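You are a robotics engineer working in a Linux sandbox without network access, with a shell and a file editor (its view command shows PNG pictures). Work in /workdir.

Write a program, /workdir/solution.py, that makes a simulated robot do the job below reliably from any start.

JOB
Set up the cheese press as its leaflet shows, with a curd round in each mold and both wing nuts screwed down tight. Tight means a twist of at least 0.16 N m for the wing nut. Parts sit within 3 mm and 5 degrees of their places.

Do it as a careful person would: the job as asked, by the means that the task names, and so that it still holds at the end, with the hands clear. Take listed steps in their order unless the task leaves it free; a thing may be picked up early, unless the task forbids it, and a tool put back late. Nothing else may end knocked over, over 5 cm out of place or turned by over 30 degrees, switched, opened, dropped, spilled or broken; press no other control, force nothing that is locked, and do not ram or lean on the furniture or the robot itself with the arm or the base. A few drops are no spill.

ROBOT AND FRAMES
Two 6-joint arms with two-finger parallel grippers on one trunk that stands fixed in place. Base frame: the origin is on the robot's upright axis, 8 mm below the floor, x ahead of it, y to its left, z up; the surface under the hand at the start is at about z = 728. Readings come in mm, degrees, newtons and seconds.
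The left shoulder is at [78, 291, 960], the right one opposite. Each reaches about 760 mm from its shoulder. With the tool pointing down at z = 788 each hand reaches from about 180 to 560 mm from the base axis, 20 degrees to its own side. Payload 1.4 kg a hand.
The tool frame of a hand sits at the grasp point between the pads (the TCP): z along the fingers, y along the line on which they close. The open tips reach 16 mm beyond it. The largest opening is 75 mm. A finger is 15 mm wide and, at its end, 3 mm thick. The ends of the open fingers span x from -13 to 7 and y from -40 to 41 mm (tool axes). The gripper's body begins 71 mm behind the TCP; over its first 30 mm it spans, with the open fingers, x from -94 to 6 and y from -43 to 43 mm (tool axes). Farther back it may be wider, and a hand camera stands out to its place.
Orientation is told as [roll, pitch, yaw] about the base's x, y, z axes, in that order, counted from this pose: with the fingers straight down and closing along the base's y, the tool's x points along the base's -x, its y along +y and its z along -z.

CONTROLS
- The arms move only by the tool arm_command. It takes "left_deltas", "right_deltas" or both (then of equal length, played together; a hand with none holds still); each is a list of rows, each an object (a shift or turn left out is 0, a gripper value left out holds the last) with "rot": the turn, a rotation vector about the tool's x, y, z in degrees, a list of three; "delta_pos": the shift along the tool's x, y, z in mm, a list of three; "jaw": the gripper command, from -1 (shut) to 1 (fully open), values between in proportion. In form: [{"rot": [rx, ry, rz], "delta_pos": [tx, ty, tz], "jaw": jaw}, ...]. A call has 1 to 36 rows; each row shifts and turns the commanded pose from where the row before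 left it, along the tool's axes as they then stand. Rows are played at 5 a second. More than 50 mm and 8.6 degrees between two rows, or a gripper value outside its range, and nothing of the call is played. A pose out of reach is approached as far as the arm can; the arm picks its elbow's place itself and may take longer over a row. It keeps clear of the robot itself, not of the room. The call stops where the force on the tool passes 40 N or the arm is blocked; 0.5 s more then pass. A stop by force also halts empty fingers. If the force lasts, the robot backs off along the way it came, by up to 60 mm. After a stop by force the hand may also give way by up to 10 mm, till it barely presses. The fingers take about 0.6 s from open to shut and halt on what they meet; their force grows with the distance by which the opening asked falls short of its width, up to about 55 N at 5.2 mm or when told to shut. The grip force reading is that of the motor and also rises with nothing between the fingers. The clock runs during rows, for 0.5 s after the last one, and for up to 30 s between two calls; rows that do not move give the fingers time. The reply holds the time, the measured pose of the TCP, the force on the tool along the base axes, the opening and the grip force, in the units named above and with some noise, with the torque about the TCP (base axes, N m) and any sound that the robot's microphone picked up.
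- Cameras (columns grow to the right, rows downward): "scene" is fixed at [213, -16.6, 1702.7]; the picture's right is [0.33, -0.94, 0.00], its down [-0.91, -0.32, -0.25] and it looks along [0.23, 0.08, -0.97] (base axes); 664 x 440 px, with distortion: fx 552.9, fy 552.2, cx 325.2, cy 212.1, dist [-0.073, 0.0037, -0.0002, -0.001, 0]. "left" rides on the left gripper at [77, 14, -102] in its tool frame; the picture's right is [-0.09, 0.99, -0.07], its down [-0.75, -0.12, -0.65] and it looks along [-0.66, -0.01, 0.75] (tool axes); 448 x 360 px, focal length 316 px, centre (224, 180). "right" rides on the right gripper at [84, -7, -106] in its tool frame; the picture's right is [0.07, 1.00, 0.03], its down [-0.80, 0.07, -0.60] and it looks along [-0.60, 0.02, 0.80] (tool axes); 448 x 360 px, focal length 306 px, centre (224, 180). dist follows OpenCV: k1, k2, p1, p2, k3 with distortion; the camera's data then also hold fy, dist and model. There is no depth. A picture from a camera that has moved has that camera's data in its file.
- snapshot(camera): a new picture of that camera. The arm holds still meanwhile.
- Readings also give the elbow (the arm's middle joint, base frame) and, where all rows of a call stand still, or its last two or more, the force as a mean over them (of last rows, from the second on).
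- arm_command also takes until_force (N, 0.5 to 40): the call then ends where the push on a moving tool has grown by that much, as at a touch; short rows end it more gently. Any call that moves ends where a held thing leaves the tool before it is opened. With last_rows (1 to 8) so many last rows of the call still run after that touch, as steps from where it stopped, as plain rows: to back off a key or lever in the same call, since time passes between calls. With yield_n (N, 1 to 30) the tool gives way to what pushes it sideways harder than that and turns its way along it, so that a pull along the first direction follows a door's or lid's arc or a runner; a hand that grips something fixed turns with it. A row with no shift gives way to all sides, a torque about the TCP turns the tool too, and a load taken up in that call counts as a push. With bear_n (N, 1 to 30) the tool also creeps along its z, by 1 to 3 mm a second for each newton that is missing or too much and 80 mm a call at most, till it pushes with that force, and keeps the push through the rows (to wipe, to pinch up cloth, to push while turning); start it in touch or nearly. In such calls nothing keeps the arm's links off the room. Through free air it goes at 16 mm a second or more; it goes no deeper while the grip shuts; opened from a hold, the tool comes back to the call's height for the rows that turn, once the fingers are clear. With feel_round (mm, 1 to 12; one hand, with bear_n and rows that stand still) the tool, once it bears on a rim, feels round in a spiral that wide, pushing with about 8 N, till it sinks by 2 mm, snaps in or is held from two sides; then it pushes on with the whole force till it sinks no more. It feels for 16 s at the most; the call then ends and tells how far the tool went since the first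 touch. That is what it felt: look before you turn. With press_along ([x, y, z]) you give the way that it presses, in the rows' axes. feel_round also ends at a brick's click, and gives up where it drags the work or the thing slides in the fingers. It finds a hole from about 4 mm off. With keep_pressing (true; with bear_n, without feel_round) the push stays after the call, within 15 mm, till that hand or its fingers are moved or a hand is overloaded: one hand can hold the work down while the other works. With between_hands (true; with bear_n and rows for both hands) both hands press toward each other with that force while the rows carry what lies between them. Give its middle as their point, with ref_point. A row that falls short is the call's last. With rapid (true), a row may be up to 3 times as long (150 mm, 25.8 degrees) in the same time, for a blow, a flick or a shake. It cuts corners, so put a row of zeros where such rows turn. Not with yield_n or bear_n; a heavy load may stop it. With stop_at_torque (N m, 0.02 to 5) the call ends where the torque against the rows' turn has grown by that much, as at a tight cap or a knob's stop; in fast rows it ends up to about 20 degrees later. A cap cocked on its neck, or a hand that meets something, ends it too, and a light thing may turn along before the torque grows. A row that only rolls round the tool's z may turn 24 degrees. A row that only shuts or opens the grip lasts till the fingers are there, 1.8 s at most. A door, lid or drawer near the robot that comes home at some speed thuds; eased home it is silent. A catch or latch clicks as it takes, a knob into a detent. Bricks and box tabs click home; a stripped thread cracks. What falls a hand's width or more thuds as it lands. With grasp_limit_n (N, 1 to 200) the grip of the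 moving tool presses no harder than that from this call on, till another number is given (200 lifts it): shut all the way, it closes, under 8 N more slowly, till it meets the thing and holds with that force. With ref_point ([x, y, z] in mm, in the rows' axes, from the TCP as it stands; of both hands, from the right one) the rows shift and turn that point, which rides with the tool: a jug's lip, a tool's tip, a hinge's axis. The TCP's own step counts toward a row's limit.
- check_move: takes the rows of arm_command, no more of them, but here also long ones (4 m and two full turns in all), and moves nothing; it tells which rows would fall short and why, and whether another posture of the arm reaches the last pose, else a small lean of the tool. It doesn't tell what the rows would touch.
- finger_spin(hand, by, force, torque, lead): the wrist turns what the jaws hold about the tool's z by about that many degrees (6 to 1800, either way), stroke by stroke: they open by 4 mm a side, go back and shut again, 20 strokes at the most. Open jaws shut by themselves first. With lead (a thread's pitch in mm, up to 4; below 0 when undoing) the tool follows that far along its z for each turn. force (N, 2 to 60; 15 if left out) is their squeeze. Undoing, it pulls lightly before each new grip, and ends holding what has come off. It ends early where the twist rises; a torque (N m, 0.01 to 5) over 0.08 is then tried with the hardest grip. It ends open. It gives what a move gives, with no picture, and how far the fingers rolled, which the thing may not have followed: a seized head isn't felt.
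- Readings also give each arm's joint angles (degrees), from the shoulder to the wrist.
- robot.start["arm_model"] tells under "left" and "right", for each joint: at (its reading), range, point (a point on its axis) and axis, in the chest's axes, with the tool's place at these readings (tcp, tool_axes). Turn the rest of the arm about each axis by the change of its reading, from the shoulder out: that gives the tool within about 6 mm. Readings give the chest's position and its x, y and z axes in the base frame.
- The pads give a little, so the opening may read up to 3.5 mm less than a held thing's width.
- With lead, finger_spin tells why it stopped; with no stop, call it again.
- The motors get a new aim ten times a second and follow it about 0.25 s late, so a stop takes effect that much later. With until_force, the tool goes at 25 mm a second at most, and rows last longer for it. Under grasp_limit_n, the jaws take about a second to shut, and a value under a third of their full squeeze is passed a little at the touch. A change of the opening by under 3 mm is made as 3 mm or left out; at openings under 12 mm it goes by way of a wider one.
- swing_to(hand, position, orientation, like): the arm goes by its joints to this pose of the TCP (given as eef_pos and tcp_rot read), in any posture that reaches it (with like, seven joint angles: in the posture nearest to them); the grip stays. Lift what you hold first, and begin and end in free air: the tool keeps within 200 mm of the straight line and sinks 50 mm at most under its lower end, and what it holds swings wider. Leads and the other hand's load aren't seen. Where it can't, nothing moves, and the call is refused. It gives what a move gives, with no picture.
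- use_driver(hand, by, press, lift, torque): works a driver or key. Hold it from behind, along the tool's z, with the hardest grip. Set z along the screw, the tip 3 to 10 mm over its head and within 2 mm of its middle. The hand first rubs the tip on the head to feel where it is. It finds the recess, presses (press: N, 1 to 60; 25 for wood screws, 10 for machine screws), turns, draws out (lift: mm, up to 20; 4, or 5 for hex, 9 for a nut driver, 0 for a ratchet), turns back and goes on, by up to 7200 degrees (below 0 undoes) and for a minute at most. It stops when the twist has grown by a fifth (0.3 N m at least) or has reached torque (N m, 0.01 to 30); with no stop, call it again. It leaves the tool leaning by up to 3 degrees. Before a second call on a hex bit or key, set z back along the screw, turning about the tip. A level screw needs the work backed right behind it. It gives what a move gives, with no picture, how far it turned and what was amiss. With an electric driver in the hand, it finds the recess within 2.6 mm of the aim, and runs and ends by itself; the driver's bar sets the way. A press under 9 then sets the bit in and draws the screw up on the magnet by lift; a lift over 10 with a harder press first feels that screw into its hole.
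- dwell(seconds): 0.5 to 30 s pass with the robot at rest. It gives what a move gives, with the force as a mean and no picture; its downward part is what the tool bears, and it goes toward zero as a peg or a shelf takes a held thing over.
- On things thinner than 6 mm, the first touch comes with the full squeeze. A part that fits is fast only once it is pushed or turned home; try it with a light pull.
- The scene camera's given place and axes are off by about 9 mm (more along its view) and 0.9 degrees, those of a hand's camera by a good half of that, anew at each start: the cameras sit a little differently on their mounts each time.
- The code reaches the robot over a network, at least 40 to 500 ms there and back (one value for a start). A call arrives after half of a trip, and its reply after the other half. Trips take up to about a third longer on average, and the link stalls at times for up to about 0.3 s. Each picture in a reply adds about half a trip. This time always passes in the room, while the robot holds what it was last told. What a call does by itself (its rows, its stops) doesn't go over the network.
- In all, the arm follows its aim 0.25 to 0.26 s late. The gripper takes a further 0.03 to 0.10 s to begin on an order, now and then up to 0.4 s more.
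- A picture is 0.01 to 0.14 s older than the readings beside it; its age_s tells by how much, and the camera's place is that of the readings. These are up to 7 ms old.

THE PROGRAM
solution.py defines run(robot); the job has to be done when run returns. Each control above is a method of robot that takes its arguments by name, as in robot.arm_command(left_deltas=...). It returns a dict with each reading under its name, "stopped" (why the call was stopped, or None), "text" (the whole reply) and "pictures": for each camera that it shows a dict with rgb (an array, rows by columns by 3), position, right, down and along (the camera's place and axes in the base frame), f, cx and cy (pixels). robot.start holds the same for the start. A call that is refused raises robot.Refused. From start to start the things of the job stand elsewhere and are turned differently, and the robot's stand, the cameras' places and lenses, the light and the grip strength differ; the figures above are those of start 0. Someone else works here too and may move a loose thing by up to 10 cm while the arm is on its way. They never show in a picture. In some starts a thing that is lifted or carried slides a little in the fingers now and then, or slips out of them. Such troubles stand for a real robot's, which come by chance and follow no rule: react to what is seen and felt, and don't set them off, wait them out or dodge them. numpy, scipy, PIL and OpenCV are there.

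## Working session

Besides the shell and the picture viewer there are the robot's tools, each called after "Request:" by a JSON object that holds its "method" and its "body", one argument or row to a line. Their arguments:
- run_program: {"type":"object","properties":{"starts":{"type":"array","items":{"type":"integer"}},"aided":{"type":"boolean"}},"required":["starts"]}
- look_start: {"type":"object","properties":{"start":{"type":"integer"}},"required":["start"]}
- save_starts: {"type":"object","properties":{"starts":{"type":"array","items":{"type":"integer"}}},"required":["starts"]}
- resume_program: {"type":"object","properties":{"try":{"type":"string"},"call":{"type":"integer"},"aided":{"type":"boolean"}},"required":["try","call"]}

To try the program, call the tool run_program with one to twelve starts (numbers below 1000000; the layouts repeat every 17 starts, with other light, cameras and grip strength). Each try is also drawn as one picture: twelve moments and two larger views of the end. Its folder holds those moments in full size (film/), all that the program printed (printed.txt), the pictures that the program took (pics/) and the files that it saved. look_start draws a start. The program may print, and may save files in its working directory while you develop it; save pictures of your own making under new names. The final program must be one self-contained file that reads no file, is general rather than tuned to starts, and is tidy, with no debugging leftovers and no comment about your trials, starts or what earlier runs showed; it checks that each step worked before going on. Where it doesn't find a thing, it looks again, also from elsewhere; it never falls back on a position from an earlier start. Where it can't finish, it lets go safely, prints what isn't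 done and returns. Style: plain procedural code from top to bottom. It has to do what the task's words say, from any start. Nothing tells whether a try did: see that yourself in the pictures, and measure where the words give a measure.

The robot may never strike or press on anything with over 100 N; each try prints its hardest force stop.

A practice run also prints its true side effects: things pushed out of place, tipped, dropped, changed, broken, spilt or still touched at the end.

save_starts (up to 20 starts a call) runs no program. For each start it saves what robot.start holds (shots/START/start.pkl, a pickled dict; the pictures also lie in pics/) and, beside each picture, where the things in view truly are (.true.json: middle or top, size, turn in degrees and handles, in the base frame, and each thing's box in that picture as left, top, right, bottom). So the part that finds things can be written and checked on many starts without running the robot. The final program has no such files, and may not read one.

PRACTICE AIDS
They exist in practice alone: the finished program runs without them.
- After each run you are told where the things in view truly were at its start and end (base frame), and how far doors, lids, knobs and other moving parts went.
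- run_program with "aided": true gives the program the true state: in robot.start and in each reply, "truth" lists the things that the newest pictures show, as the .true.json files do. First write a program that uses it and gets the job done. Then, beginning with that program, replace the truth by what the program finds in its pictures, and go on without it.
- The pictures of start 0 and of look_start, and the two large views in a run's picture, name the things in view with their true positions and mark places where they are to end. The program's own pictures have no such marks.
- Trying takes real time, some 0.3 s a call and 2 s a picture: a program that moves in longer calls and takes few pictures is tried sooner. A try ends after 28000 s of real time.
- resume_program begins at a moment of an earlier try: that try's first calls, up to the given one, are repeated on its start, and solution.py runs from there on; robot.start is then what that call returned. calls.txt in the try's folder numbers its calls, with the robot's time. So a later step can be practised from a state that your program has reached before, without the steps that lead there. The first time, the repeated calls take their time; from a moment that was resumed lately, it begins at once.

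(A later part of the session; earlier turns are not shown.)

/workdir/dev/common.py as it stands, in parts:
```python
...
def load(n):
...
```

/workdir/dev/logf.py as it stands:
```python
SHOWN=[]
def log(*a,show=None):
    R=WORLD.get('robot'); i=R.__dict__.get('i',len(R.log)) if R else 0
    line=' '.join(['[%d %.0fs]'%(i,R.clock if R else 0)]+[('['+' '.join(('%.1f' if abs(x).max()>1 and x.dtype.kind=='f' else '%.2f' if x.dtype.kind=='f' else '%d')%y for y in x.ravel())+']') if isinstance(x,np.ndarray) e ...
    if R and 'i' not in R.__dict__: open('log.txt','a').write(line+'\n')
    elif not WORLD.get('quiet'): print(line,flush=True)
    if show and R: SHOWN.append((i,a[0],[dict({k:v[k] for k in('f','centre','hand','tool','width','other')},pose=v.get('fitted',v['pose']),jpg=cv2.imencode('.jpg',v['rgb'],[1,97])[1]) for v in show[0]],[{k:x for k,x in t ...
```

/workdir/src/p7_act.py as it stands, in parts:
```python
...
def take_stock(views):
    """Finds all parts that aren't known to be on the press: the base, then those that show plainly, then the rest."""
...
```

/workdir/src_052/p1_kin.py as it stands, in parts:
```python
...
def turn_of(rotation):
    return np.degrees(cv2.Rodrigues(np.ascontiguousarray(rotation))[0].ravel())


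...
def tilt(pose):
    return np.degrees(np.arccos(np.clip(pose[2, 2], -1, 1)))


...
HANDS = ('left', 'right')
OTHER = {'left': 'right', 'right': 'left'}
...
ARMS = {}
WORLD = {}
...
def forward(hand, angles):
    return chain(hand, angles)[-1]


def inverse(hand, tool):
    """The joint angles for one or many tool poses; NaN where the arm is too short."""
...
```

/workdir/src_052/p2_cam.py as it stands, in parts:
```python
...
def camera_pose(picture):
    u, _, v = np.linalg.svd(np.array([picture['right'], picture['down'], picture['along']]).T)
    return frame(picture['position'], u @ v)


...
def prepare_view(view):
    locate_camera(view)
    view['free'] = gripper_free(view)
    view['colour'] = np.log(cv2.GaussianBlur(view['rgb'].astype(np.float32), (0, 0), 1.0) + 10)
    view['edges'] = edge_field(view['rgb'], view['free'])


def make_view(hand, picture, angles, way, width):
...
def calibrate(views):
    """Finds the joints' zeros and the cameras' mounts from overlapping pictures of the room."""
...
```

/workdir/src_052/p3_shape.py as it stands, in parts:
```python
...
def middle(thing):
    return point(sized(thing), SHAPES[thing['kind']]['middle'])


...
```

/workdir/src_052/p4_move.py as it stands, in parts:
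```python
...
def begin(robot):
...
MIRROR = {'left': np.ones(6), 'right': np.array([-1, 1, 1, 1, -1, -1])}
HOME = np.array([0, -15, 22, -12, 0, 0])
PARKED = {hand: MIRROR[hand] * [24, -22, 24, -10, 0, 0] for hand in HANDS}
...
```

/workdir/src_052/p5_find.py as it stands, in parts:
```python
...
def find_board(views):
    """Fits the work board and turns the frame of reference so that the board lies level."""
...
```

View /workdir/dev/v.png

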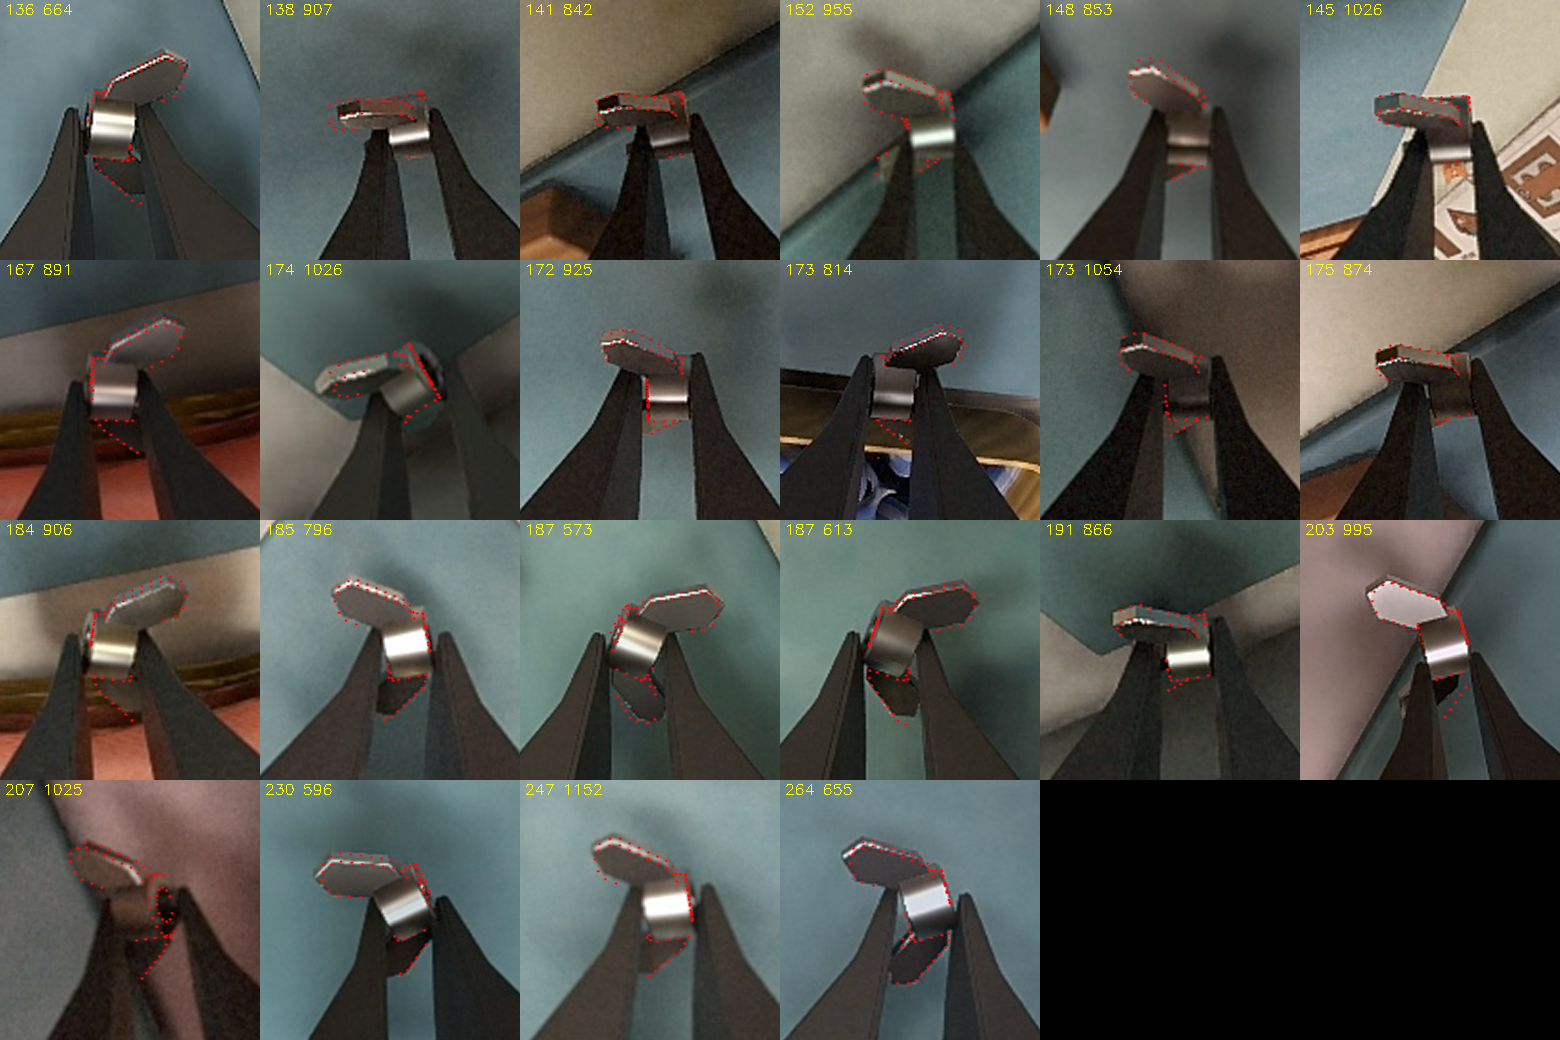

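```bash
cd /workdir/dev; python - <<'EOF'
import cv2,glob,pickle,json,os
for r,top in (('232',720),('235',110)):
    D={}
    F=sorted([f for f in glob.glob(f'/workdir/runs/052_start{r}/pics/*.png') if not os.path.basename(f).startswith('000')],key=lambda f:int(os.path.basename(f).split('_')[0]))
    for n,f in enumerate(F[:top],1):
        D[n]=(os.path.basename(f)[:-4],json.load(open(f[:-3]+'json')),cv2.imencode('.jpg',cv2.imread(f),[1,94])[1])
    pickle.dump(D,open(f'/workdir/dev/keep/{r}.pkl','wb'))
EOF
cat > mg2.py <<'EOF'
import sys,cv2,numpy as np,pickle
D=pickle.load(open(f'/workdir/dev/keep/{sys.argv[1]}.pkl','rb')); ims=[]
for n in sys.argv[2:]:
    name,_,j=D[int(n)]; im=cv2.imdecode(j,1); im=cv2.resize(im,(280,225),interpolation=cv2.INTER_AREA); im=(255*(im/255.)**0.75).astype(np.uint8)
    cv2.putText(im,n+' '+name,(5,16),0,0.5,(0,255,0),1); ims.append(im)
while len(ims)%6: ims.append(ims[0]*0)
cv2.imwrite('/workdir/dev/v.png',np.vstack([np.hstack(ims[i:i+6]) for i in range(0,len(ims),6)]))
EOF
ls -la keep; python mg2.py 232 474 482 490 498 502 506 510 512 514 515 516 517 518 519 520 521 522 523
```

```text
total 37760
drwxr-xr-x 2 agent agent     4096 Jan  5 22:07 .
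drwxr-xr-x 4 agent agent     4096 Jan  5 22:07 ..
-rw-r--r-- 1 agent agent 33470520 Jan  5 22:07 232.pkl
-rw-r--r-- 1 agent agent  5184052 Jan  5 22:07 235.pkl
```

View /workdir/dev/v.png

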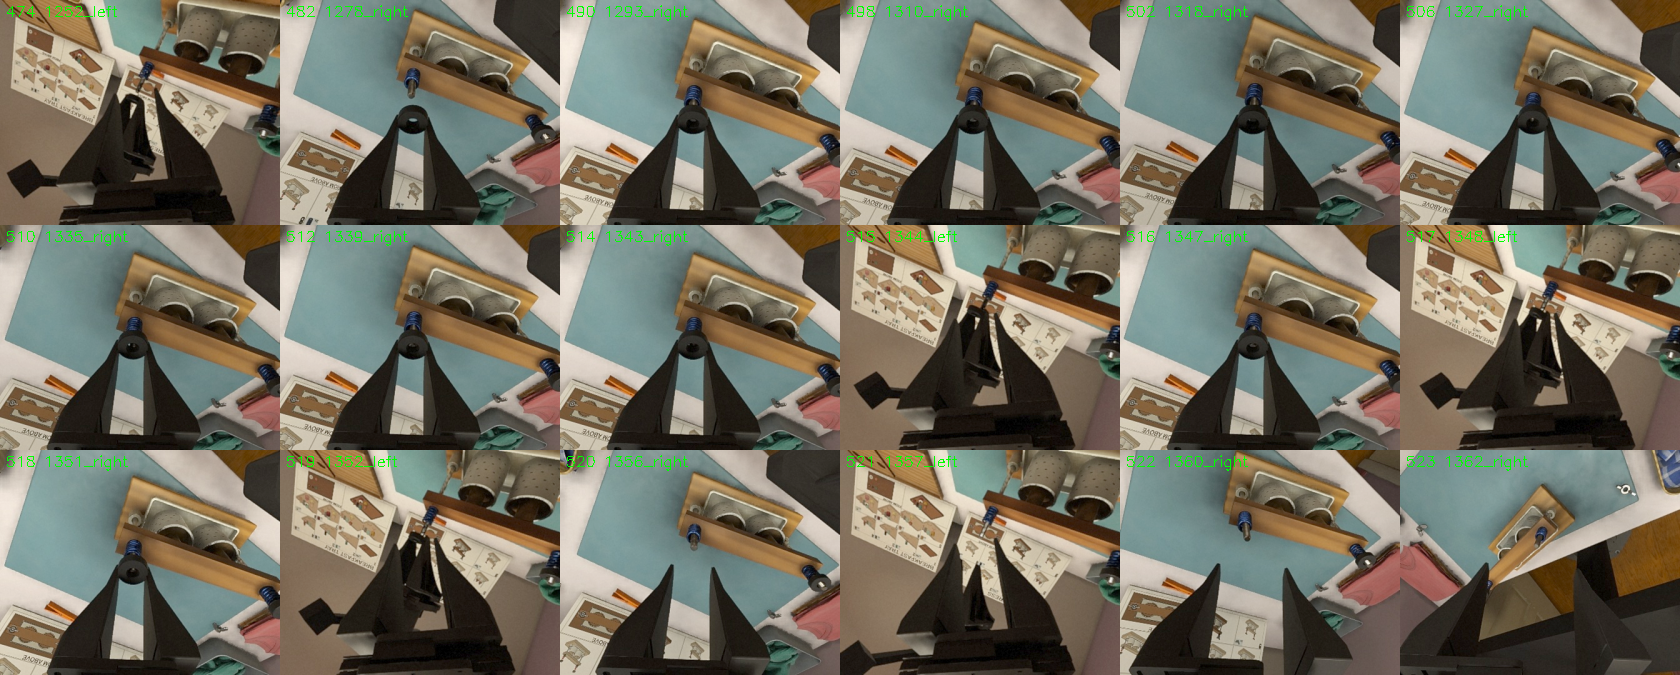

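Request:
{"method": "save_starts", "body": {
  "starts": [232,235]
}}

```text
shots/232: start.pkl, pics/000_scene.true.json, pics/000_right.true.json, pics/000_left.true.json
shots/235: start.pkl, pics/000_scene.true.json, pics/000_right.true.json, pics/000_left.true.json
```

```bash
cd /workdir/dev; for r in 232 235; do awk '{printf "%s", substr($4,1,1)}' ../runs/052_start$r/calls.txt | fold -w 100 | head -14 | cat -n; done; python - <<'EOF'
import pickle
for r in ('232','235'):
    D=pickle.load(open(f'/workdir/dev/keep/{r}.pkl','rb')); print([f'{n}:{D[n][0][:5]}' for n in range(40,66)])
EOF
```

```text
     1	aaasasasasasasasasasasasasaasasasasasasasasasasasasaaaaasasaaaaaasasaaaaaaaaaassaasasasasasasasaaaas
     2	asaaaaaaassasasaaaasaaassaaaaaaaaaaassaasasasasaaaaaaaaaasasasasasasasasasasasasaasasasasasasasasasa
     3	sasasaasasaaaasaassaaaaaaaassaasasaaaaaasaasassssassaaassaaaassaaassaaassaaassaaassaaassaaaassaaassa
     4	aassaaassaaassaaaassaaassaaaassaaaassaaassaaaassaaassaaassaaaassaaassaaassaaassaaassaaassaaassaaassa
     5	aassaaassaaassaaassaaassaaassaaassaaassaaassaaaaaaasaasaaaaaaaaassaaaaaasasasasasasasasasasasasaasas
     6	asasasasasasasasasasaasasaasasaasasaaaaaasaasassssassaaassaaassaaassaaassaaassaaaassaassaassaaassaaa
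     7	ssaaassaassaaaaaaaaassaasasaaaaaasaassaassaassaassaassaassaaassaasasaaaasaassaassaassaassaassaassaas
     8	saassaassaassaaassaasasaaaasaassassaassaassaaassaasasaaaaaasaassassaassaassaaassaasasaaaaasaassassaa
     9	assaassaassaassaassaassaassaassaaassaasasaaaaasaassassaassaassaassaassaassaassaassaaassaasasaaaaasaa
    10	sassssassaassaaassaassaassaaaaaassaasasaaaasaassassaassaassaassaaassaasasaaaaasaaassassaassaassaassa
    11	assaassaassaaassaasasaaaasaaassassaassaaaaassaasasaaaaasaassassaaassaassaaaaassaasasaaaasaassassaaas
    12	saaassaassaaaaassaasasaaaaaasaassassaaassaassaassaaassaaassaassaaaaassaasasaaaasaassassaassaaaaassaa
    13	sasaaaaaasaassassaassaassaassaassaassaaassaassaassaassaassaassaassaassaassaassaassaassaaassaasasasas
    14	asaaaaaaaasasasasasasasasasasasasaasasasasasasasasasasasasaasasaasasaasasaaaaaasaassassaaassaassaass
     1	aaasasasasasasasasasasasasaasasasasasasasasasasasasaaaaasasaaaaaasasaaaaaaaassaasasaaaaasasaaaaaaaas
     2	sasasaaaaaasasaaaaaaassaasasaaaaaasaaassaaaaaaaaassaasasasasaaaaaaaasasasasasasasasasasasasaasasasas
     3	asasasasasasasasaasasaaaaaasaassaaaaaaassaasasaaaaasaasassssassaaassaassaaassaaassaaassaaassaassaaas
     4	saaassaaassaaassaaaaaaassaassaassaassaassaassaassaaassaasasaaaasaassaassaassaassaassaassaassaassaass
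     5	aaassaasasaaaaaasaassaassaassaassaassaassaassaassaassaassaaassaasasaaaasaassassaassaassaassaassaassa
     6	assaaassaasasaaaaaasaassassaassaassaaassaasasaaaasaassassaassaassaassaaassaasasasasasasasaaaasaaassa
     7	ssaassaassaaassaasasaaaaasaasassssassaaassaassaassaaassaassaaaaaassaasasaaaaasaassassaassaassaassaas
     8	saassaassaassaassaassaassaassaassaassaassaaassaasasaaaaaasaassassaaassaassaassaassaassaassaassaassaa
     9	ssaassaassaassaassaassaaassaasasaaaasaassassaaassaaassaassaaaaassaasasaaaaaasaassassaassaaaaassaasas
    10	aaaasasaaaaaaaassaasasaaaaaasaassaassaassaassaassaaaassaaassaasaaaaaaaasaaaaaaaaaasaaaaaaaaaasaaaaaa
    11	aaaasaaaaaaaaaasaaaaaaaaaasaaaaaaaaaaaaaaaaasaaaaaaaaaaaaaaaaaasaaaaaaaaaaaaaaaaaasaaaaaaaaaaaaaaaaa
    12	asaaaaaaaaaaaaaaaaaasaaaaaaaaaaaasasaaaaaasaasasasaaaaaassaasaaaaaaassasasasasasasasaaaaasaassaassaa
    13	aassaaaassaassaassaaaassaaaassaaaassaaassaasaaaaaaaasaaaaaaaaaasaaaaaaaaaasaaaaaaaaaasaaaaaaaaaasaaa
    14	aaaaaaasaaaaaaaaaasaaaaaaaaaasaaaaaaaaaaaaaaasaaaaaaaaaaaaaaaaaasaaaaaaaaaaaaaaaaaaaaaaaaaaa['40:135_r', '41:136_l', '42:139_r', '43:141_r', '44:147_r', '45:152_l', '46:153_r', '47:167_r', '48:168_l', '49:171_r', '50:174_r', '51:176_r', '52:178_r', '53:190_l', '54:193_l', '55:195_l', '56:197_l', '57:199_l', '58:201_l', '59:204_l', '60:206_l', '61:208_l', '62:210_l', '63:212_l', '64:214_l', '65:218_r']
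['40:138_r', '41:148_r', '42:149_l', '43:152_l', '44:154_l', '45:162_l', '46:167_r', '47:168_l', '48:179_l', '49:180_r', '50:184_l', '51:186_l', '52:188_l', '53:191_l', '54:201_l', '55:203_l', '56:205_l', '57:207_l', '58:209_l', '59:212_l', '60:214_l', '61:216_l', '62:218_l', '63:220_l', '64:222_l', '65:225_l']
```

```bash
cd /workdir/dev; python mg2.py 232 42 43 44 45 46 47 48 49 50 51 52 53; cp v.png v1.png;  python mg2.py 235 43 44 45 46 47 48 49 50 51 52 53 54; python -c "
import cv2,numpy as np
cv2.imwrite('v.png',np.vstack([cv2.imread('v1.png'),cv2.imread('v.png')]))"
cat > t98.py <<'EOF'
from lib import *
import warnings; warnings.simplefilter('ignore')
def setup(r):
    class Rb: start=pickle.load(open(f'/workdir/shots/{r}/start.pkl','rb'))
    global D,LAST
    D=pickle.load(open(f'/workdir/dev/keep/{r}.pkl','rb')); WORLD.clear(); ARMS.clear()
    begin(Rb); del WORLD['robot']; WORLD.update(scale=1.,doubt=.03); LAST={h:HOME*MIRROR[h] for h in HANDS}
    for a in ARMS.values(): a['cast']=np.zeros(3)
def view(n,width=75.,other=None):
    name,p,j=D[n]; h=name.split('_')[1]; p=dict(p,rgb=cv2.imdecode(j,1)[...,::-1].copy())
    q=inverse(h,camera_pose(p)@inv(ARMS[h]['mount'])); way=np.tanh((q-LAST[h])/1.); LAST[h]=q
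    if other is None: ARMS[OTHER[h]]['tool']=forward(OTHER[h],PARKED[OTHER[h]])
    else: ARMS[OTHER[h]].update(tool=other['tool'],width=other['width'])
    return make_view(h,p,q,way,width)
if __name__=='__main__':
  for r in sys.argv[1:]:
    setup(r); V=[view(n) for n in range(1,25)]; calibrate(V)
    for v in V: prepare_view(v)
    find_board(V); take_stock(V)
    print(r,'scale %.3f'%WORLD['scale'],'level',turn_of(WORLD['level'][:3,:3]),'board',WORLD['board']['pose'][:3,3],WORLD['board']['size'],WORLD['board']['score'])
    for h in HANDS: print(h,ARMS[h]['calibration'],V[0 if h=='left' else -1]['f'])
    print(' '.join(t['kind'][:3]+str(middle(t).round().astype(int))+'%d'%(100*t['worth']) for t in WORLD['things']),tilt(WORLD['things'][0]['pose']))
    for t in WORLD['things']: t['views']=[]
    pickle.dump((ARMS,WORLD),open(f'cache/u{r}.pkl','wb'))
EOF
(python t98.py 235 > /tmp/a.txt 2>&1 &); python t98.py 232; sleep 10; cat /tmp/a.txt
```

```text
232 scale 1.025 level [ 0.1  -0.91 -0.  ] board [502.85 -11.09 726.58] [0.96 0.97 0.99] 0.7015629441832776
left [-0.14 -0.25  0.27  1.69 -1.97 -0.93  8.93 -1.15  1.19  0.   -0.11 -0.01  0.    0.05  0.03  0.29  0.73 -0.    0.    0.07  0.06  0.1   0.11 -0.    0.13  1.8  -0.72] 254.0
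right [ 0.36 -0.38  0.64  2.6  -0.91 -0.24  1.27  0.3  -4.5   0.39 -0.28 -0.04  0.    0.05  0.03  0.27  0.46 -0.    0.    0.07  0.06  0.13  0.08 -0.   -0.13 -1.8   0.72] 276.9
bas[636 -25 815]58 pan[473   4 740]57 bar[375   9 736]71 cur[537 163 746]69 cur[ 441 -173  747]66 mol[ 586 -282  755]59 mol[685 199 755]58 fol[437 192 747]66 fol[ 497 -201  747]61 spr[ 391 -174  739]61 spr[319 -90 728]56 was[ 352 -195  730]72 was[360 146 729]64 nut[ 355 -247  737]51 nut[570 243 735]42 0.9839484616133929
```

View /workdir/dev/v.png

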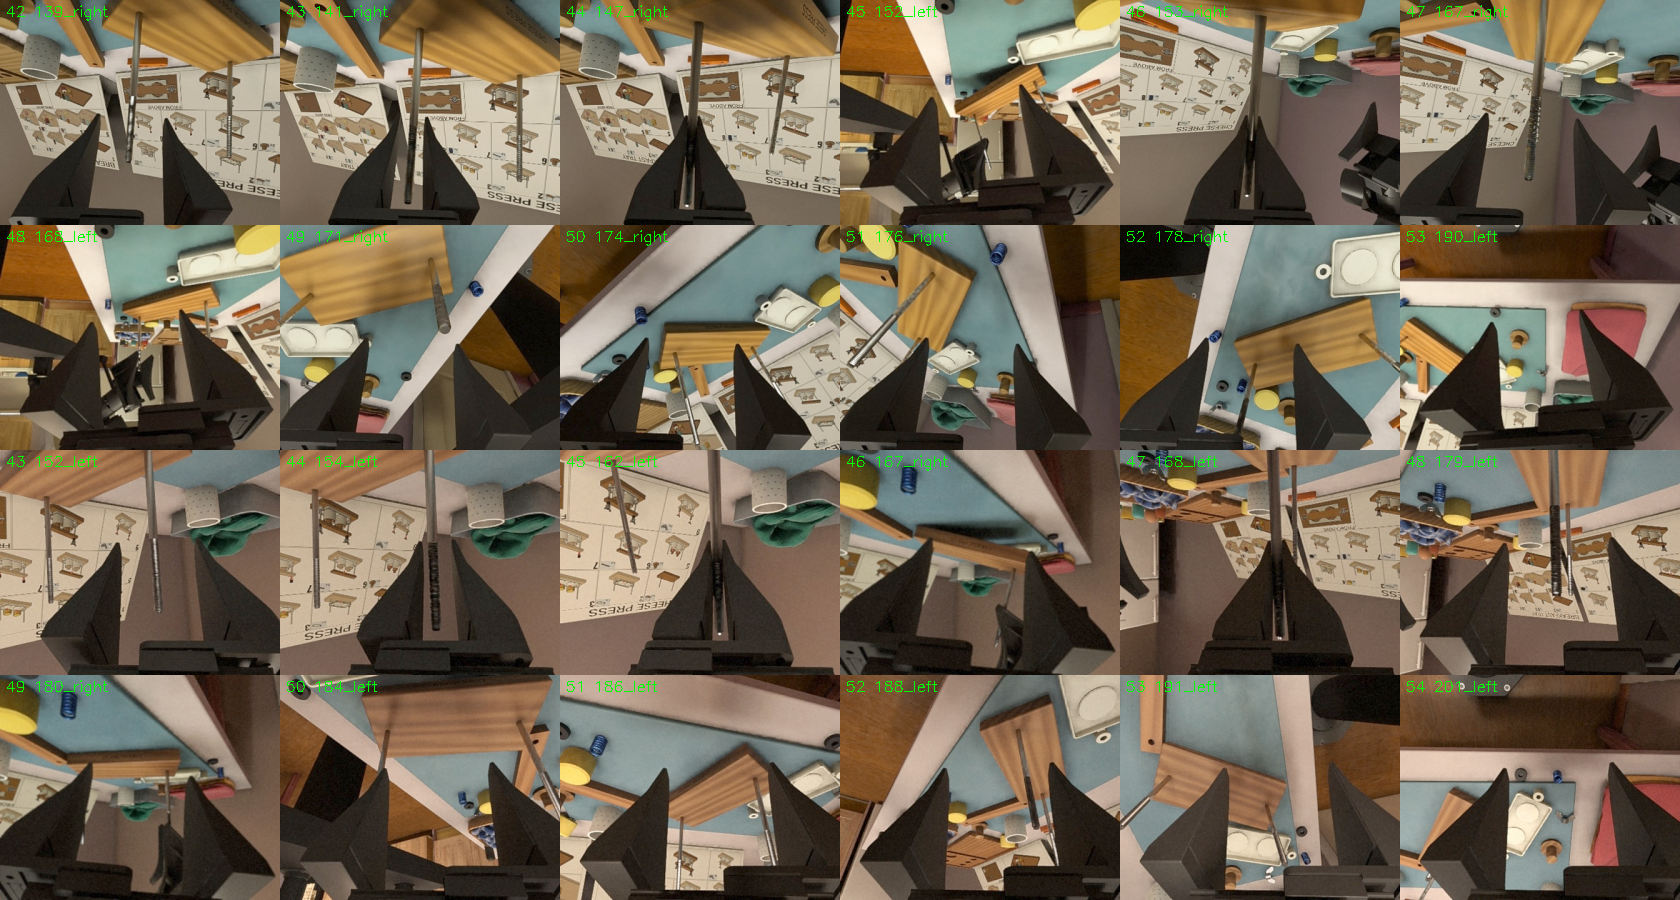

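```bash
cd /workdir; ls src; cat src/p8*
```

```text
p1_kin.py
p2_cam.py
p3_shape.py
p4_move.py
p5_find.py
p6_plan.py
p7_act.py
p8_set.py
p9_run.py
# ---------------------------------------------------------------- setting the parts up

# In the leaflet's order: each kind's distance from the base's middle, the height of its place, and
# the height of the top of what it has to pass over or into on its way there.
STACK = {'pan': (0, 27, ROD_TOP), 'curd': (SEAT_X, 34, 34), 'mold': (SEAT_X, 30, 70.4),
         'follower': (SEAT_X, 70.4, 87.6), 'bar': (0, 110.6, ROD_TOP), 'spring': (ROD_X, 128, ROD_TOP),
         'washer': (ROD_X, 153, ROD_TOP), 'nut': (ROD_X, ROD_TOP - 3.3, ROD_TOP)}
PLACES = [(kind, side * STACK[kind][0]) for kind in STACK for side in (1, -1)[:COUNTS[kind]]]
NUT_SEAT, THREAD_PITCH = 161.7, 1.27
TIGHT = 0.16
LEAD = np.array([6, 6, 6, 1])
SWINGS = (0, 0, 0.45, -0.45, 0.9, -0.9, 0.2, -0.2, 1.35, -1.35)


def part_at(place):
    return next((thing for thing in WORLD['things'] if 'rides' in thing and thing['place'] == place), None)


def on_press(x, height, spin=0):
    return WORLD['base']['pose'] @ frame(np.array([x, 0, height]) * WORLD['scale'], turn(Z * spin))


def in_press(place):
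    return point(inv(sized(WORLD['base'])), place)


def about(x, rotation):
    """A turn about a place along a thing's x."""
    return frame(x * WORLD['scale'] * X, rotation) @ frame(-x * WORLD['scale'] * X)


def spin_on_press(pose):
    return heading(pose[:3, 0] @ WORLD['base']['pose'][:3, :3])


def work_spot(base, others):
    """Where both hands reach over the rods best, with few things in the way; and these things."""
    poses = spots_on_board((80, 90, 100), 3)
    poses = poses[(off_board(poses[:, :3, 3]) < -45) & (abs(poses[:, 1, 3]) < 30) & (poses[:, 0, 3] > 310)]
    rods = carry(poses, np.array([X, -X]) * ROD_X)[..., :2]
    far = norm(rods - [shoulder(hand)[:2] for hand in HANDS], axis=-1).max(1)
    skins = (carry(inv(poses) @ sized(other), SHAPES[other['kind']]['skin']) for other in others)
    blocked = np.array([distance(dict(base, pose=np.eye(4)), skin * [1, 1, 0]).min(1) < 16 for skin in skins])
    best = (np.exp((far - 375) / 20) + blocked.sum(0) + 2 * abs(poses[:, 0, 0])).argmin()
    return poses[best], [other for other, in_way in zip(others, blocked[:, best]) if in_way]


def shut_in(thing, base, spot):
    """Whether a thing is better taken now than when its turn comes, with the press on the spot."""
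    earlier = PLACES[:[kind for kind, _ in PLACES].index(thing['kind'])]
    parts = [new_thing(kind, spot @ frame([x, 0, STACK[kind][1]])) for kind, x in earlier]
    later = rate_picking(thing, [thing, dict(base, pose=spot), *parts])[1].max()
    return later < POOR and rate_picking(thing, lying_about())[1].max() > later + 5


def place_base(base):
    """Clears a spot near the robot and carries the base there."""
    spot, in_way = work_spot(base, lying_about(base))
    log('spot', spot[:3, 3], [thing['kind'] for thing in in_way])
    for thing in lying_about(base):
        if any(thing is other for other in in_way) or shut_in(thing, base, spot):
            move_aside(thing, dict(base, pose=spot))
    hand, goal = fetch(base, [spot], LIFT, -np.inf)
    put_down(hand, goal, goal)
    if norm(base['pose'][:3, 3] - spot[:3, 3]) > 25 or tilt(base['pose']) > 2.5:
        raise RuntimeError('the base does not stand on its spot')
    base['pose'] = base['pose'] @ frame(rotation=turn(Z * 180 * (base['pose'][1, 0] < 0)))
    WORLD['base'] = base


def measure(thing, spread, views, slack, reaches=NEAR):
    """Fits a thing and the press together."""
    parts, trial = [part for part in press() if part is not thing], dict(thing, rides=None)
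    fit([*parts, trial], [freedom(2, 1.5, 0.3, 1)] * len(parts) + [spread], views, reaches, slack)
    thing.update({key: trial[key] for key in ('pose', 'size', 'score', 'scores', 'shown')})
    if sum((part['scores'] - 0.22) @ part['shown'] for part in parts) < 0:
        raise RuntimeError('the press is not where it was')


def sight(hand, *earlier):
    """Measures the held thing with both hands' cameras. Gives its pose in the press's frame."""
    check_width(hand)
    thing, views = ARMS[hand]['held'], [look(hand), look(OTHER[hand]), *earlier]
    slack = [0.2, 1.5, 1.5][:len(views)]
    before, was = thing['pose'], WORLD['base']['pose']  # dev
    measure(thing, grip_freedom(hand), views, slack)
    if min(thing['scores'][0], thing['score']) < 0.42:
        fit_in_fingers(hand, views, slack, press())
        measure(thing, grip_freedom(hand), views, slack)
    log('sight', 'base', (WORLD['base']['pose'] - was)[:3, 3], WORLD['base']['scores'], thing['kind'], (thing['pose'] - before)[:3, 3], turn_of(thing['pose'][:3, :3] @ before[:3, :3].T), thing['scores'], thing['shown'], '%.3f' % (thing['size'][0] / WORLD['scale']), show=(views, [thing, *press()]))
    keep_grip(hand, views[0])
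    return inv(sized(WORLD['base'])) @ thing['pose']


def bring(hand, pose, step, rest=2):
    arm = ARMS[hand]
    led = frame(pose[:3, 3] + arm['lead'][:3], turn(Z * arm['lead'][3]) @ pose[:3, :3])
    slide(hand, led @ inv(arm['hold']), step, rest=rest, free=False)
    check_width(hand)


def lower(hand, pose, step, hole=0, gain=0.6, free=False):
    """Takes the held thing down to a pose and learns by what shift and spin the arm misses it.

    Gives the height that is left at a place along the thing's x.
    """
    arm, thing = ARMS[hand], ARMS[hand]['held']
    bring(hand, pose, step)
    miss = np.r_[(thing['pose'] - pose)[:3, 3], turn_of((thing['pose'] @ inv(pose))[:3, :3])[2]]
    arm['lead'] = np.clip(arm['lead'] - np.clip(miss, -3, 3) * [1, 1, free, 0.7] * gain, -LEAD, LEAD)
    log('lower', miss[:3] @ WORLD['base']['pose'][:3, :3], turn_of(arm['held']['pose'][:3, :3] @ pose[:3, :3].T), 'lead', arm['lead'][:3] @ WORLD['base']['pose'][:3, :3], arm['force'])
    return point(thing['pose'] - pose, hole * X)[2]


def hover(hand, x, spin, moves):
    """Carries the held thing over its place and brings the other hand's camera to watch it there.

    A long thing hides the press from its own hand's camera, so it is also seen lengthwise once. The
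    move by which that view corrects the aim is given back.
    """
    arm, (_, low, top) = ARMS[hand], STACK[ARMS[hand]['held']['kind']]
    WORLD['unsure'] = arm['held']['kind'], x
    tools = np.array(moves) @ on_press(x, low, spin) @ inv(arm['hold'])
    travel(hand, posture_for(hand, tools[-1]), rest=3)
    arm.update(ahead=list(posture_for(hand, tools)), lead=np.zeros(4))
    own, closing, place = (tools[-1] @ mount(hand))[:3, 2], tools[-1, :3, 1], on_press(x, top)[:3, 3]
    if not x:
        vantage(OTHER[hand], place, (280, 330, 380), (15, 25, 35, 50),
                lambda way: -10 * (way @ closing) ** 2 + 2 * way[:, 2])
        lengthwise = look(OTHER[hand])
    vantage(OTHER[hand], place, (200, 240, 280, 330)[not x:], (15, 25, 35, 50),
            lambda way: 3 * norm(cross(way, own), axis=1) - (4 if x else -2) * (way @ closing) ** 2)
    seeming = sight(hand)
    true = seeming if x else sight(hand, lengthwise)
    log('bias', (seeming - true)[:3, 3], turn_of((seeming @ inv(true))[:3, :3]))
    aim = sized(WORLD['base']) @ seeming @ inv(sized(WORLD['base']) @ true)
    lower(hand, aim @ on_press(x, top + (9 if x else 16), spin), 4, gain=0.7, free=True)
    return aim


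def search_step(hand, attempt):
    """A shift of the aim that spirals outward once a few attempts have failed, farthest along the camera's view."""
    step = turn(Z * 137 * attempt) @ X * np.sqrt(max(attempt - 2, 0)) * [0.75, 0.45, 0]
    return frame(turn(Z * heading(ARMS[hand]['tool'][:3, 0])) @ step)


def dip(hand, pose, hole, gain):
    """Lowers the held thing some way past a pose. Gives whether the hole went along."""
    left = lower(hand, shifted(pose, -8 * Z), 3.5, hole, gain)
    return left < 4 or (left < 6.5 and lower(hand, shifted(pose, -12 * Z), 3.5, hole, 0) < min(left + 2, 8))


def thread(hand, x, top, holes, aim):
    """Dips the held thing on to a top again and again, correcting its aim, till it slides down past it.

    holes are the places along the thing's x that meet a top. A thing with two leans toward the first,
    and is swung about the one that is on its rod in search of the other rod.
    """
    thing, lean = ARMS[hand]['held'], turn(Y * 5 * np.sign(holes[0]))
    failed, outside = dict.fromkeys(holes, 0), holes
    for _ in range(10 + 14 * len(holes)):
        sight(hand)
        misses = [in_press(point(sized(thing), hole * X)) - [x + hole, 0, top] for hole in holes]
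        log('thread', *misses)
        outside = [hole for hole, miss in zip(holes, misses)
                   if miss[2] > (-4 if hole in outside else -2) or norm(miss[:2]) > 7]
        if outside:
            hole, alone = outside[0], len(outside) < len(holes)
            swing = alone * SWINGS[failed[hole] % len(SWINGS)]
            level = search_step(hand, failed[holes[0]]) @ aim @ on_press(x, top) @ about(-hole, turn(Z * swing))
            leaning = level @ about(hole, lean)
            bring(hand, shifted(leaning, 8 * Z), 6, 1)
            if not dip(hand, level if alone else leaning, hole, 0.6 if sum(failed.values()) < 3 else 0.35):
                bring(hand, shifted(leaning, (9 if x else 7.5) * Z), 6)
                failed[hole] += 1
        elif lower(hand, aim @ on_press(x, top - 16), 5) < 6:
            return
        else:
            bring(hand, on_press(x, top + (9 if x else 16)), 6)
    raise RuntimeError(f'the {thing["kind"]} does not go into its place')


def settle(hand, x, height):
    """Sets the held thing down again and again till it stands on the middle of its place."""
    for attempt in range(12):
        if attempt:
            bring(hand, on_press(x, height + (4 if ARMS[hand]['held']['kind'] == 'follower' else 10)), 6, 1)
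        lower(hand, on_press(x, height - 1), 3.5)
        miss = sight(hand)[:3, 3] - [x, 0, height]
        log('settle', miss)
        if norm(miss * [1, 1, 0.3]) < 1.1 + attempt / 8:
            return


def stack(thing, x):
    """Takes a part down to its place and lets go of it. Gives the hand that did it."""
    _, low, top = STACK[thing['kind']]
    rise = (max(top, low + 15) - low + 24) * WORLD['scale']
    moves = [on_press(0, top) @ about(0, turn(Y * lean)) @ inv(on_press(0, low)) for lean in (-7, 7) if not x]
    moves += [frame(Z * height) for height in np.linspace(0, rise, 2 + int(rise / 35))]
    hand, goal = fetch(thing, [on_press(x, low)], moves, FAIR if x else 1.6 * FAIR)
    ARMS[hand]['hold'] = ARMS[hand]['hold'] @ inv(goal) @ on_press(x, low)
    aim = hover(hand, x, 0, moves)
    if top > low:
        nearer = np.copysign(ROD_X, in_press(ARMS[hand]['tool'][:3, 3])[0])
        thread(hand, x, top, (0,) if x else (nearer, -nearer), aim)
    for height in np.arange(top - 40, low + 12, -30):
        lower(hand, on_press(x, height), 8)
    if thing['kind'] in ('curd', 'mold', 'follower', 'spring') or lower(hand, on_press(x, low - 1), 6) > 4:
        settle(hand, x, low)
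    let_go(hand, rise)
    return hand


def catch_thread(hand, x, spin):
    """Dips the held nut on to the rod and turns it where it sinks deep, till it holds against a light pull."""
    heights = [0]
    for attempt in range(24):
        aim = search_step(hand, attempt // 2)
        lower(hand, aim @ on_press(x, ROD_TOP - 3, spin), 3.5)
        miss = sight(hand)[:3, 3] - [x, 0, ROD_TOP]
        log('settle', miss)
        if miss[2] < np.median(heights) + 0.2 and norm(miss[:2]) < 3.5:
            for turned in (50, 100, 150):
                bring(hand, aim @ on_press(x, ROD_TOP - 7, spin - turned), 12)
            bring(hand, aim @ on_press(x, ROD_TOP + 5, spin - 150), 4)
            pulled = sight(hand)[:3, 3] - [x, 0, ROD_TOP]
            log('catch', pulled, ARMS[hand]['force'])
            if -7 < pulled[2] < 1.3 and norm(pulled[:2]) < 5:
                return
            bring(hand, on_press(x, ROD_TOP + 11, spin - 150), 6, 0)
        heights.append(miss[2])
        bring(hand, on_press(x, ROD_TOP + 9, spin), 14, 1)
    raise RuntimeError('the nut does not catch the thread')


def start_nut(nut, x):
    """Starts a nut on its rod and lets go of it. Gives the hand that did it."""
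    moves = [on_press(x, rise, -turned) @ inv(on_press(x, 0))
             for turned, rise in ((150, 30), (150, 0), (100, 0), (50, 0), (0, 0), (0, 27))]
    hand, goal = fetch(nut, [on_press(x, STACK['nut'][1], spin) for spin in range(0, 180, 15)], moves, 0.7 * FAIR)
    hover(hand, x, spin_on_press(goal), moves)
    catch_thread(hand, x, spin_on_press(goal))
    let_go(hand, 30)
    return hand


def sits(thing, place, views, slack):
    """Measures a part, starting from its place on the press. Counts it to the press if it sits there."""
    kind, x = place
    thing.update(pose=on_press(x, thing.get('height', STACK[kind][1]), spin_on_press(thing['pose'])),
                 rides=WORLD['base'], place=place)
    fit(press(), [freedom(3, 2, 0.3, 1)] * len(press()), views, NEAR, slack)
    measure(thing, freedom(2, 2, 3, 2), views, slack, CLOSE)
    if kind == 'nut':
        refit(thing, freedom(1, 1.5, 1, 30), views, slack, press(), 0.42)
    miss = in_press(thing['pose'][:3, 3]) - [x, 0, STACK[kind][1]]
    log('SET', kind, x, miss, tilt(thing['pose']), thing['score'], thing['scores'], thing['shown'], show=(views, [thing, *press()]))
    thing['height'] = STACK[kind][1] + miss[2]
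    if kind == 'nut':
        miss = np.maximum(miss, [-99, -99, 0]) * 0.7
    allowed = 2.7 if abs(x) == SEAT_X else 3.6
    if thing['score'] < SEEN or norm(miss * [1, 1, 0.7]) > allowed or tilt(thing['pose']) > 6:
        del thing['rides'], thing['height']
        thing['views'] = views
        refit(thing, freedom(4, 6, 8, 10), views, slack, press(), 0.55)
        log('loose', in_press(thing['pose'][:3, 3]), tilt(thing['pose']), thing['score'])
    return 'rides' in thing


def handiness(thing, x):
    """Ranks loose parts for a place: one that is nearly there, one that its twin doesn't hinder, one more to that side.

    A lying nut changes hands, so it suits a place if the hand of the other side can pick it up.
    """
    unlike = [other for other in lying_about() if other is thing or other['kind'] != thing['kind']]
    worth, crosswise = rate_picking(thing, lying_about())[1], 0
    if thing['kind'] == 'nut' and tilt(thing['pose']) > 45:
        crosswise = 1 if worth[int(x > 0)].max() > 0.7 * FAIR else -1
    nearly_there = norm(in_press(middle(thing))[:2] - [x, 0]) < (50 if abs(x) == SEAT_X else 30)
    return (nearly_there, worth.max() + 3 > rate_picking(thing, unlike)[1].max(),
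            crosswise, middle(thing)[1] * x * (-1 if crosswise else 1))


def set_up(place):
    """Takes the handiest loose part of its kind to a place on the press, and checks that it sits there."""
    kind, x = place
    loose = [thing for thing in WORLD['things'] if thing['kind'] == kind and 'rides' not in thing]
    if not loose:
        WORLD['unsure'] = place
        raise RuntimeError(f'no {kind} is to be seen')
    thing = max(loose, key=lambda thing: handiness(thing, x))
    hand = start_nut(thing, x) if kind == 'nut' else stack(thing, x)
    if not sits(thing, place, [look(hand), look(OTHER[hand])], [0.2, 1.5]) and thing['score'] <= FOUND:
        raise RuntimeError(f'the {kind} did not stay at its place')


def wing_tool(nut, height, spin):
    """The tool's pose on the wings of a nut that is on its rod."""
    return shifted(on_press(nut['place'][1], height, spin), (nut['seen'] + nut['felt']) * [1, 1, 0]) @ wing_grip()


def stroke(hand, nut, x, spin, last):
    """Turns the gripped nut clockwise, a step at a time, till the last spin or till it is tight.

    It is tight once several readings of the twist, less that of the idle nut, lie well over what is asked.
    The aim gives way to where the rod pushes the hand, so as not to rock the press.
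    """
    arm, twists = ARMS[hand], nut['twists']
    while spin > last + 3 and not nut.get('tight'):
        rising = max(twists[-3:]) > np.median(twists) + TIGHT / 2
        step = min(5 if rising else 15 if nut['height'] < NUT_SEAT + 2.2 else 45, spin - last)
        spin, nut['height'] = spin - step, nut['height'] - THREAD_PITCH * step / 360
        height = np.clip(nut['height'], NUT_SEAT, ROD_TOP - 4)
        nut['pose'], tool = on_press(x, height, spin), wing_tool(nut, height, spin)
        if slide(hand, tool, 18, free=False) or arm['width'] < 0.85 * WING_SPAN * WORLD['scale']:
            return
        nut['felt'] = np.clip(nut['felt'] + (arm['tool'] - tool)[:3, 3] * step / 600, -1.5, 1.5)
        twists.append(arm['torque'][2])
        log('twist', '%.0f' % spin, nut['height'], arm['torque'][2], arm['force'], (wing_grip() @ inv(tool) @ arm['tool'] @ inv(wing_grip()))[:3, 3], arm['width'], nut['felt'][:2])
        nut['tight'] = np.clip(twists[-6:] - np.median(twists) - TIGHT, 0, 0.1).sum() > 0.16


def screw_down(nut, x):
    """Runs a started nut down and tightens it, half a turn at a time."""
    hand = nearer_hand(middle(nut))
    spins = np.arange(0, 360, 5)
    tools = [[on_press(x, ROD_TOP, spin - turned) @ wing_grip() for spin in spins] for turned in range(-20, 181, 20)]
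    first = spins[room(hand, posture_for(hand, np.array(tools))).min(0).argmax()]
    nut.update(twists=nut.get('twists', [0.08] * 9), felt=np.zeros(3))
    park(OTHER[hand])
    ARMS[hand]['opening'] = 62
    travel(hand, posture_for(hand, on_press(x, ROD_TOP + 22, first) @ wing_grip()), rest=3)
    for _ in range(26):
        view = look(hand)
        fit(press(), [freedom(3, 1.5, 0.3, 4)] * len(press()), [view], WIDE, 0.2)
        measure(nut, freedom(0.7, 1, 0.5, 10), [view], [0.2])
        refit(nut, freedom(0.7, 1, 0.5, 30), [view], [0.2], press(), 0.42)
        spin = first + 20 - (first + 20 - spin_on_press(nut['pose'])) % 180
        log('stroke', '%.0f' % first, '%.0f' % spin, in_press(nut['pose'][:3, 3]), nut['score'], WORLD['base']['score'], middle(WORLD['base']), heading(WORLD['base']['pose'][:3, 0]), show=([view], [nut, *press()]))
        if nut['score'] < SEEN or norm(in_press(nut['pose'][:3, 3])[:2] - [x, 0]) > 4:
            WORLD['unsure'] = None
            del nut['rides']
            raise RuntimeError('the nut is not on its rod')
        nut['height'] = max(nut['height'], in_press(nut['pose'][:3, 3])[2] - 2)
        nut['seen'] = (nut['pose'] - on_press(x, nut['height']))[:3, 3]
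        arrive(hand, wing_tool(nut, max(nut['height'], NUT_SEAT), spin), 2.5)
        set_jaws(hand, 0)
        if abs(ARMS[hand]['width'] / WORLD['scale'] - WING_SPAN) < 4:
            stroke(hand, nut, x, spin, first - 180)
        relax(hand)
        set_jaws(hand, 62)
        if nut.get('tight'):
            slide(hand, shifted(ARMS[hand]['tool'], 32 * Z))
            return
        for spin in (first - 90, first):
            slide(hand, wing_tool(nut, max(nut['height'], NUT_SEAT) + 3, spin), 24, rest=2 * (spin == first))
    raise RuntimeError('a nut does not get tight')
```

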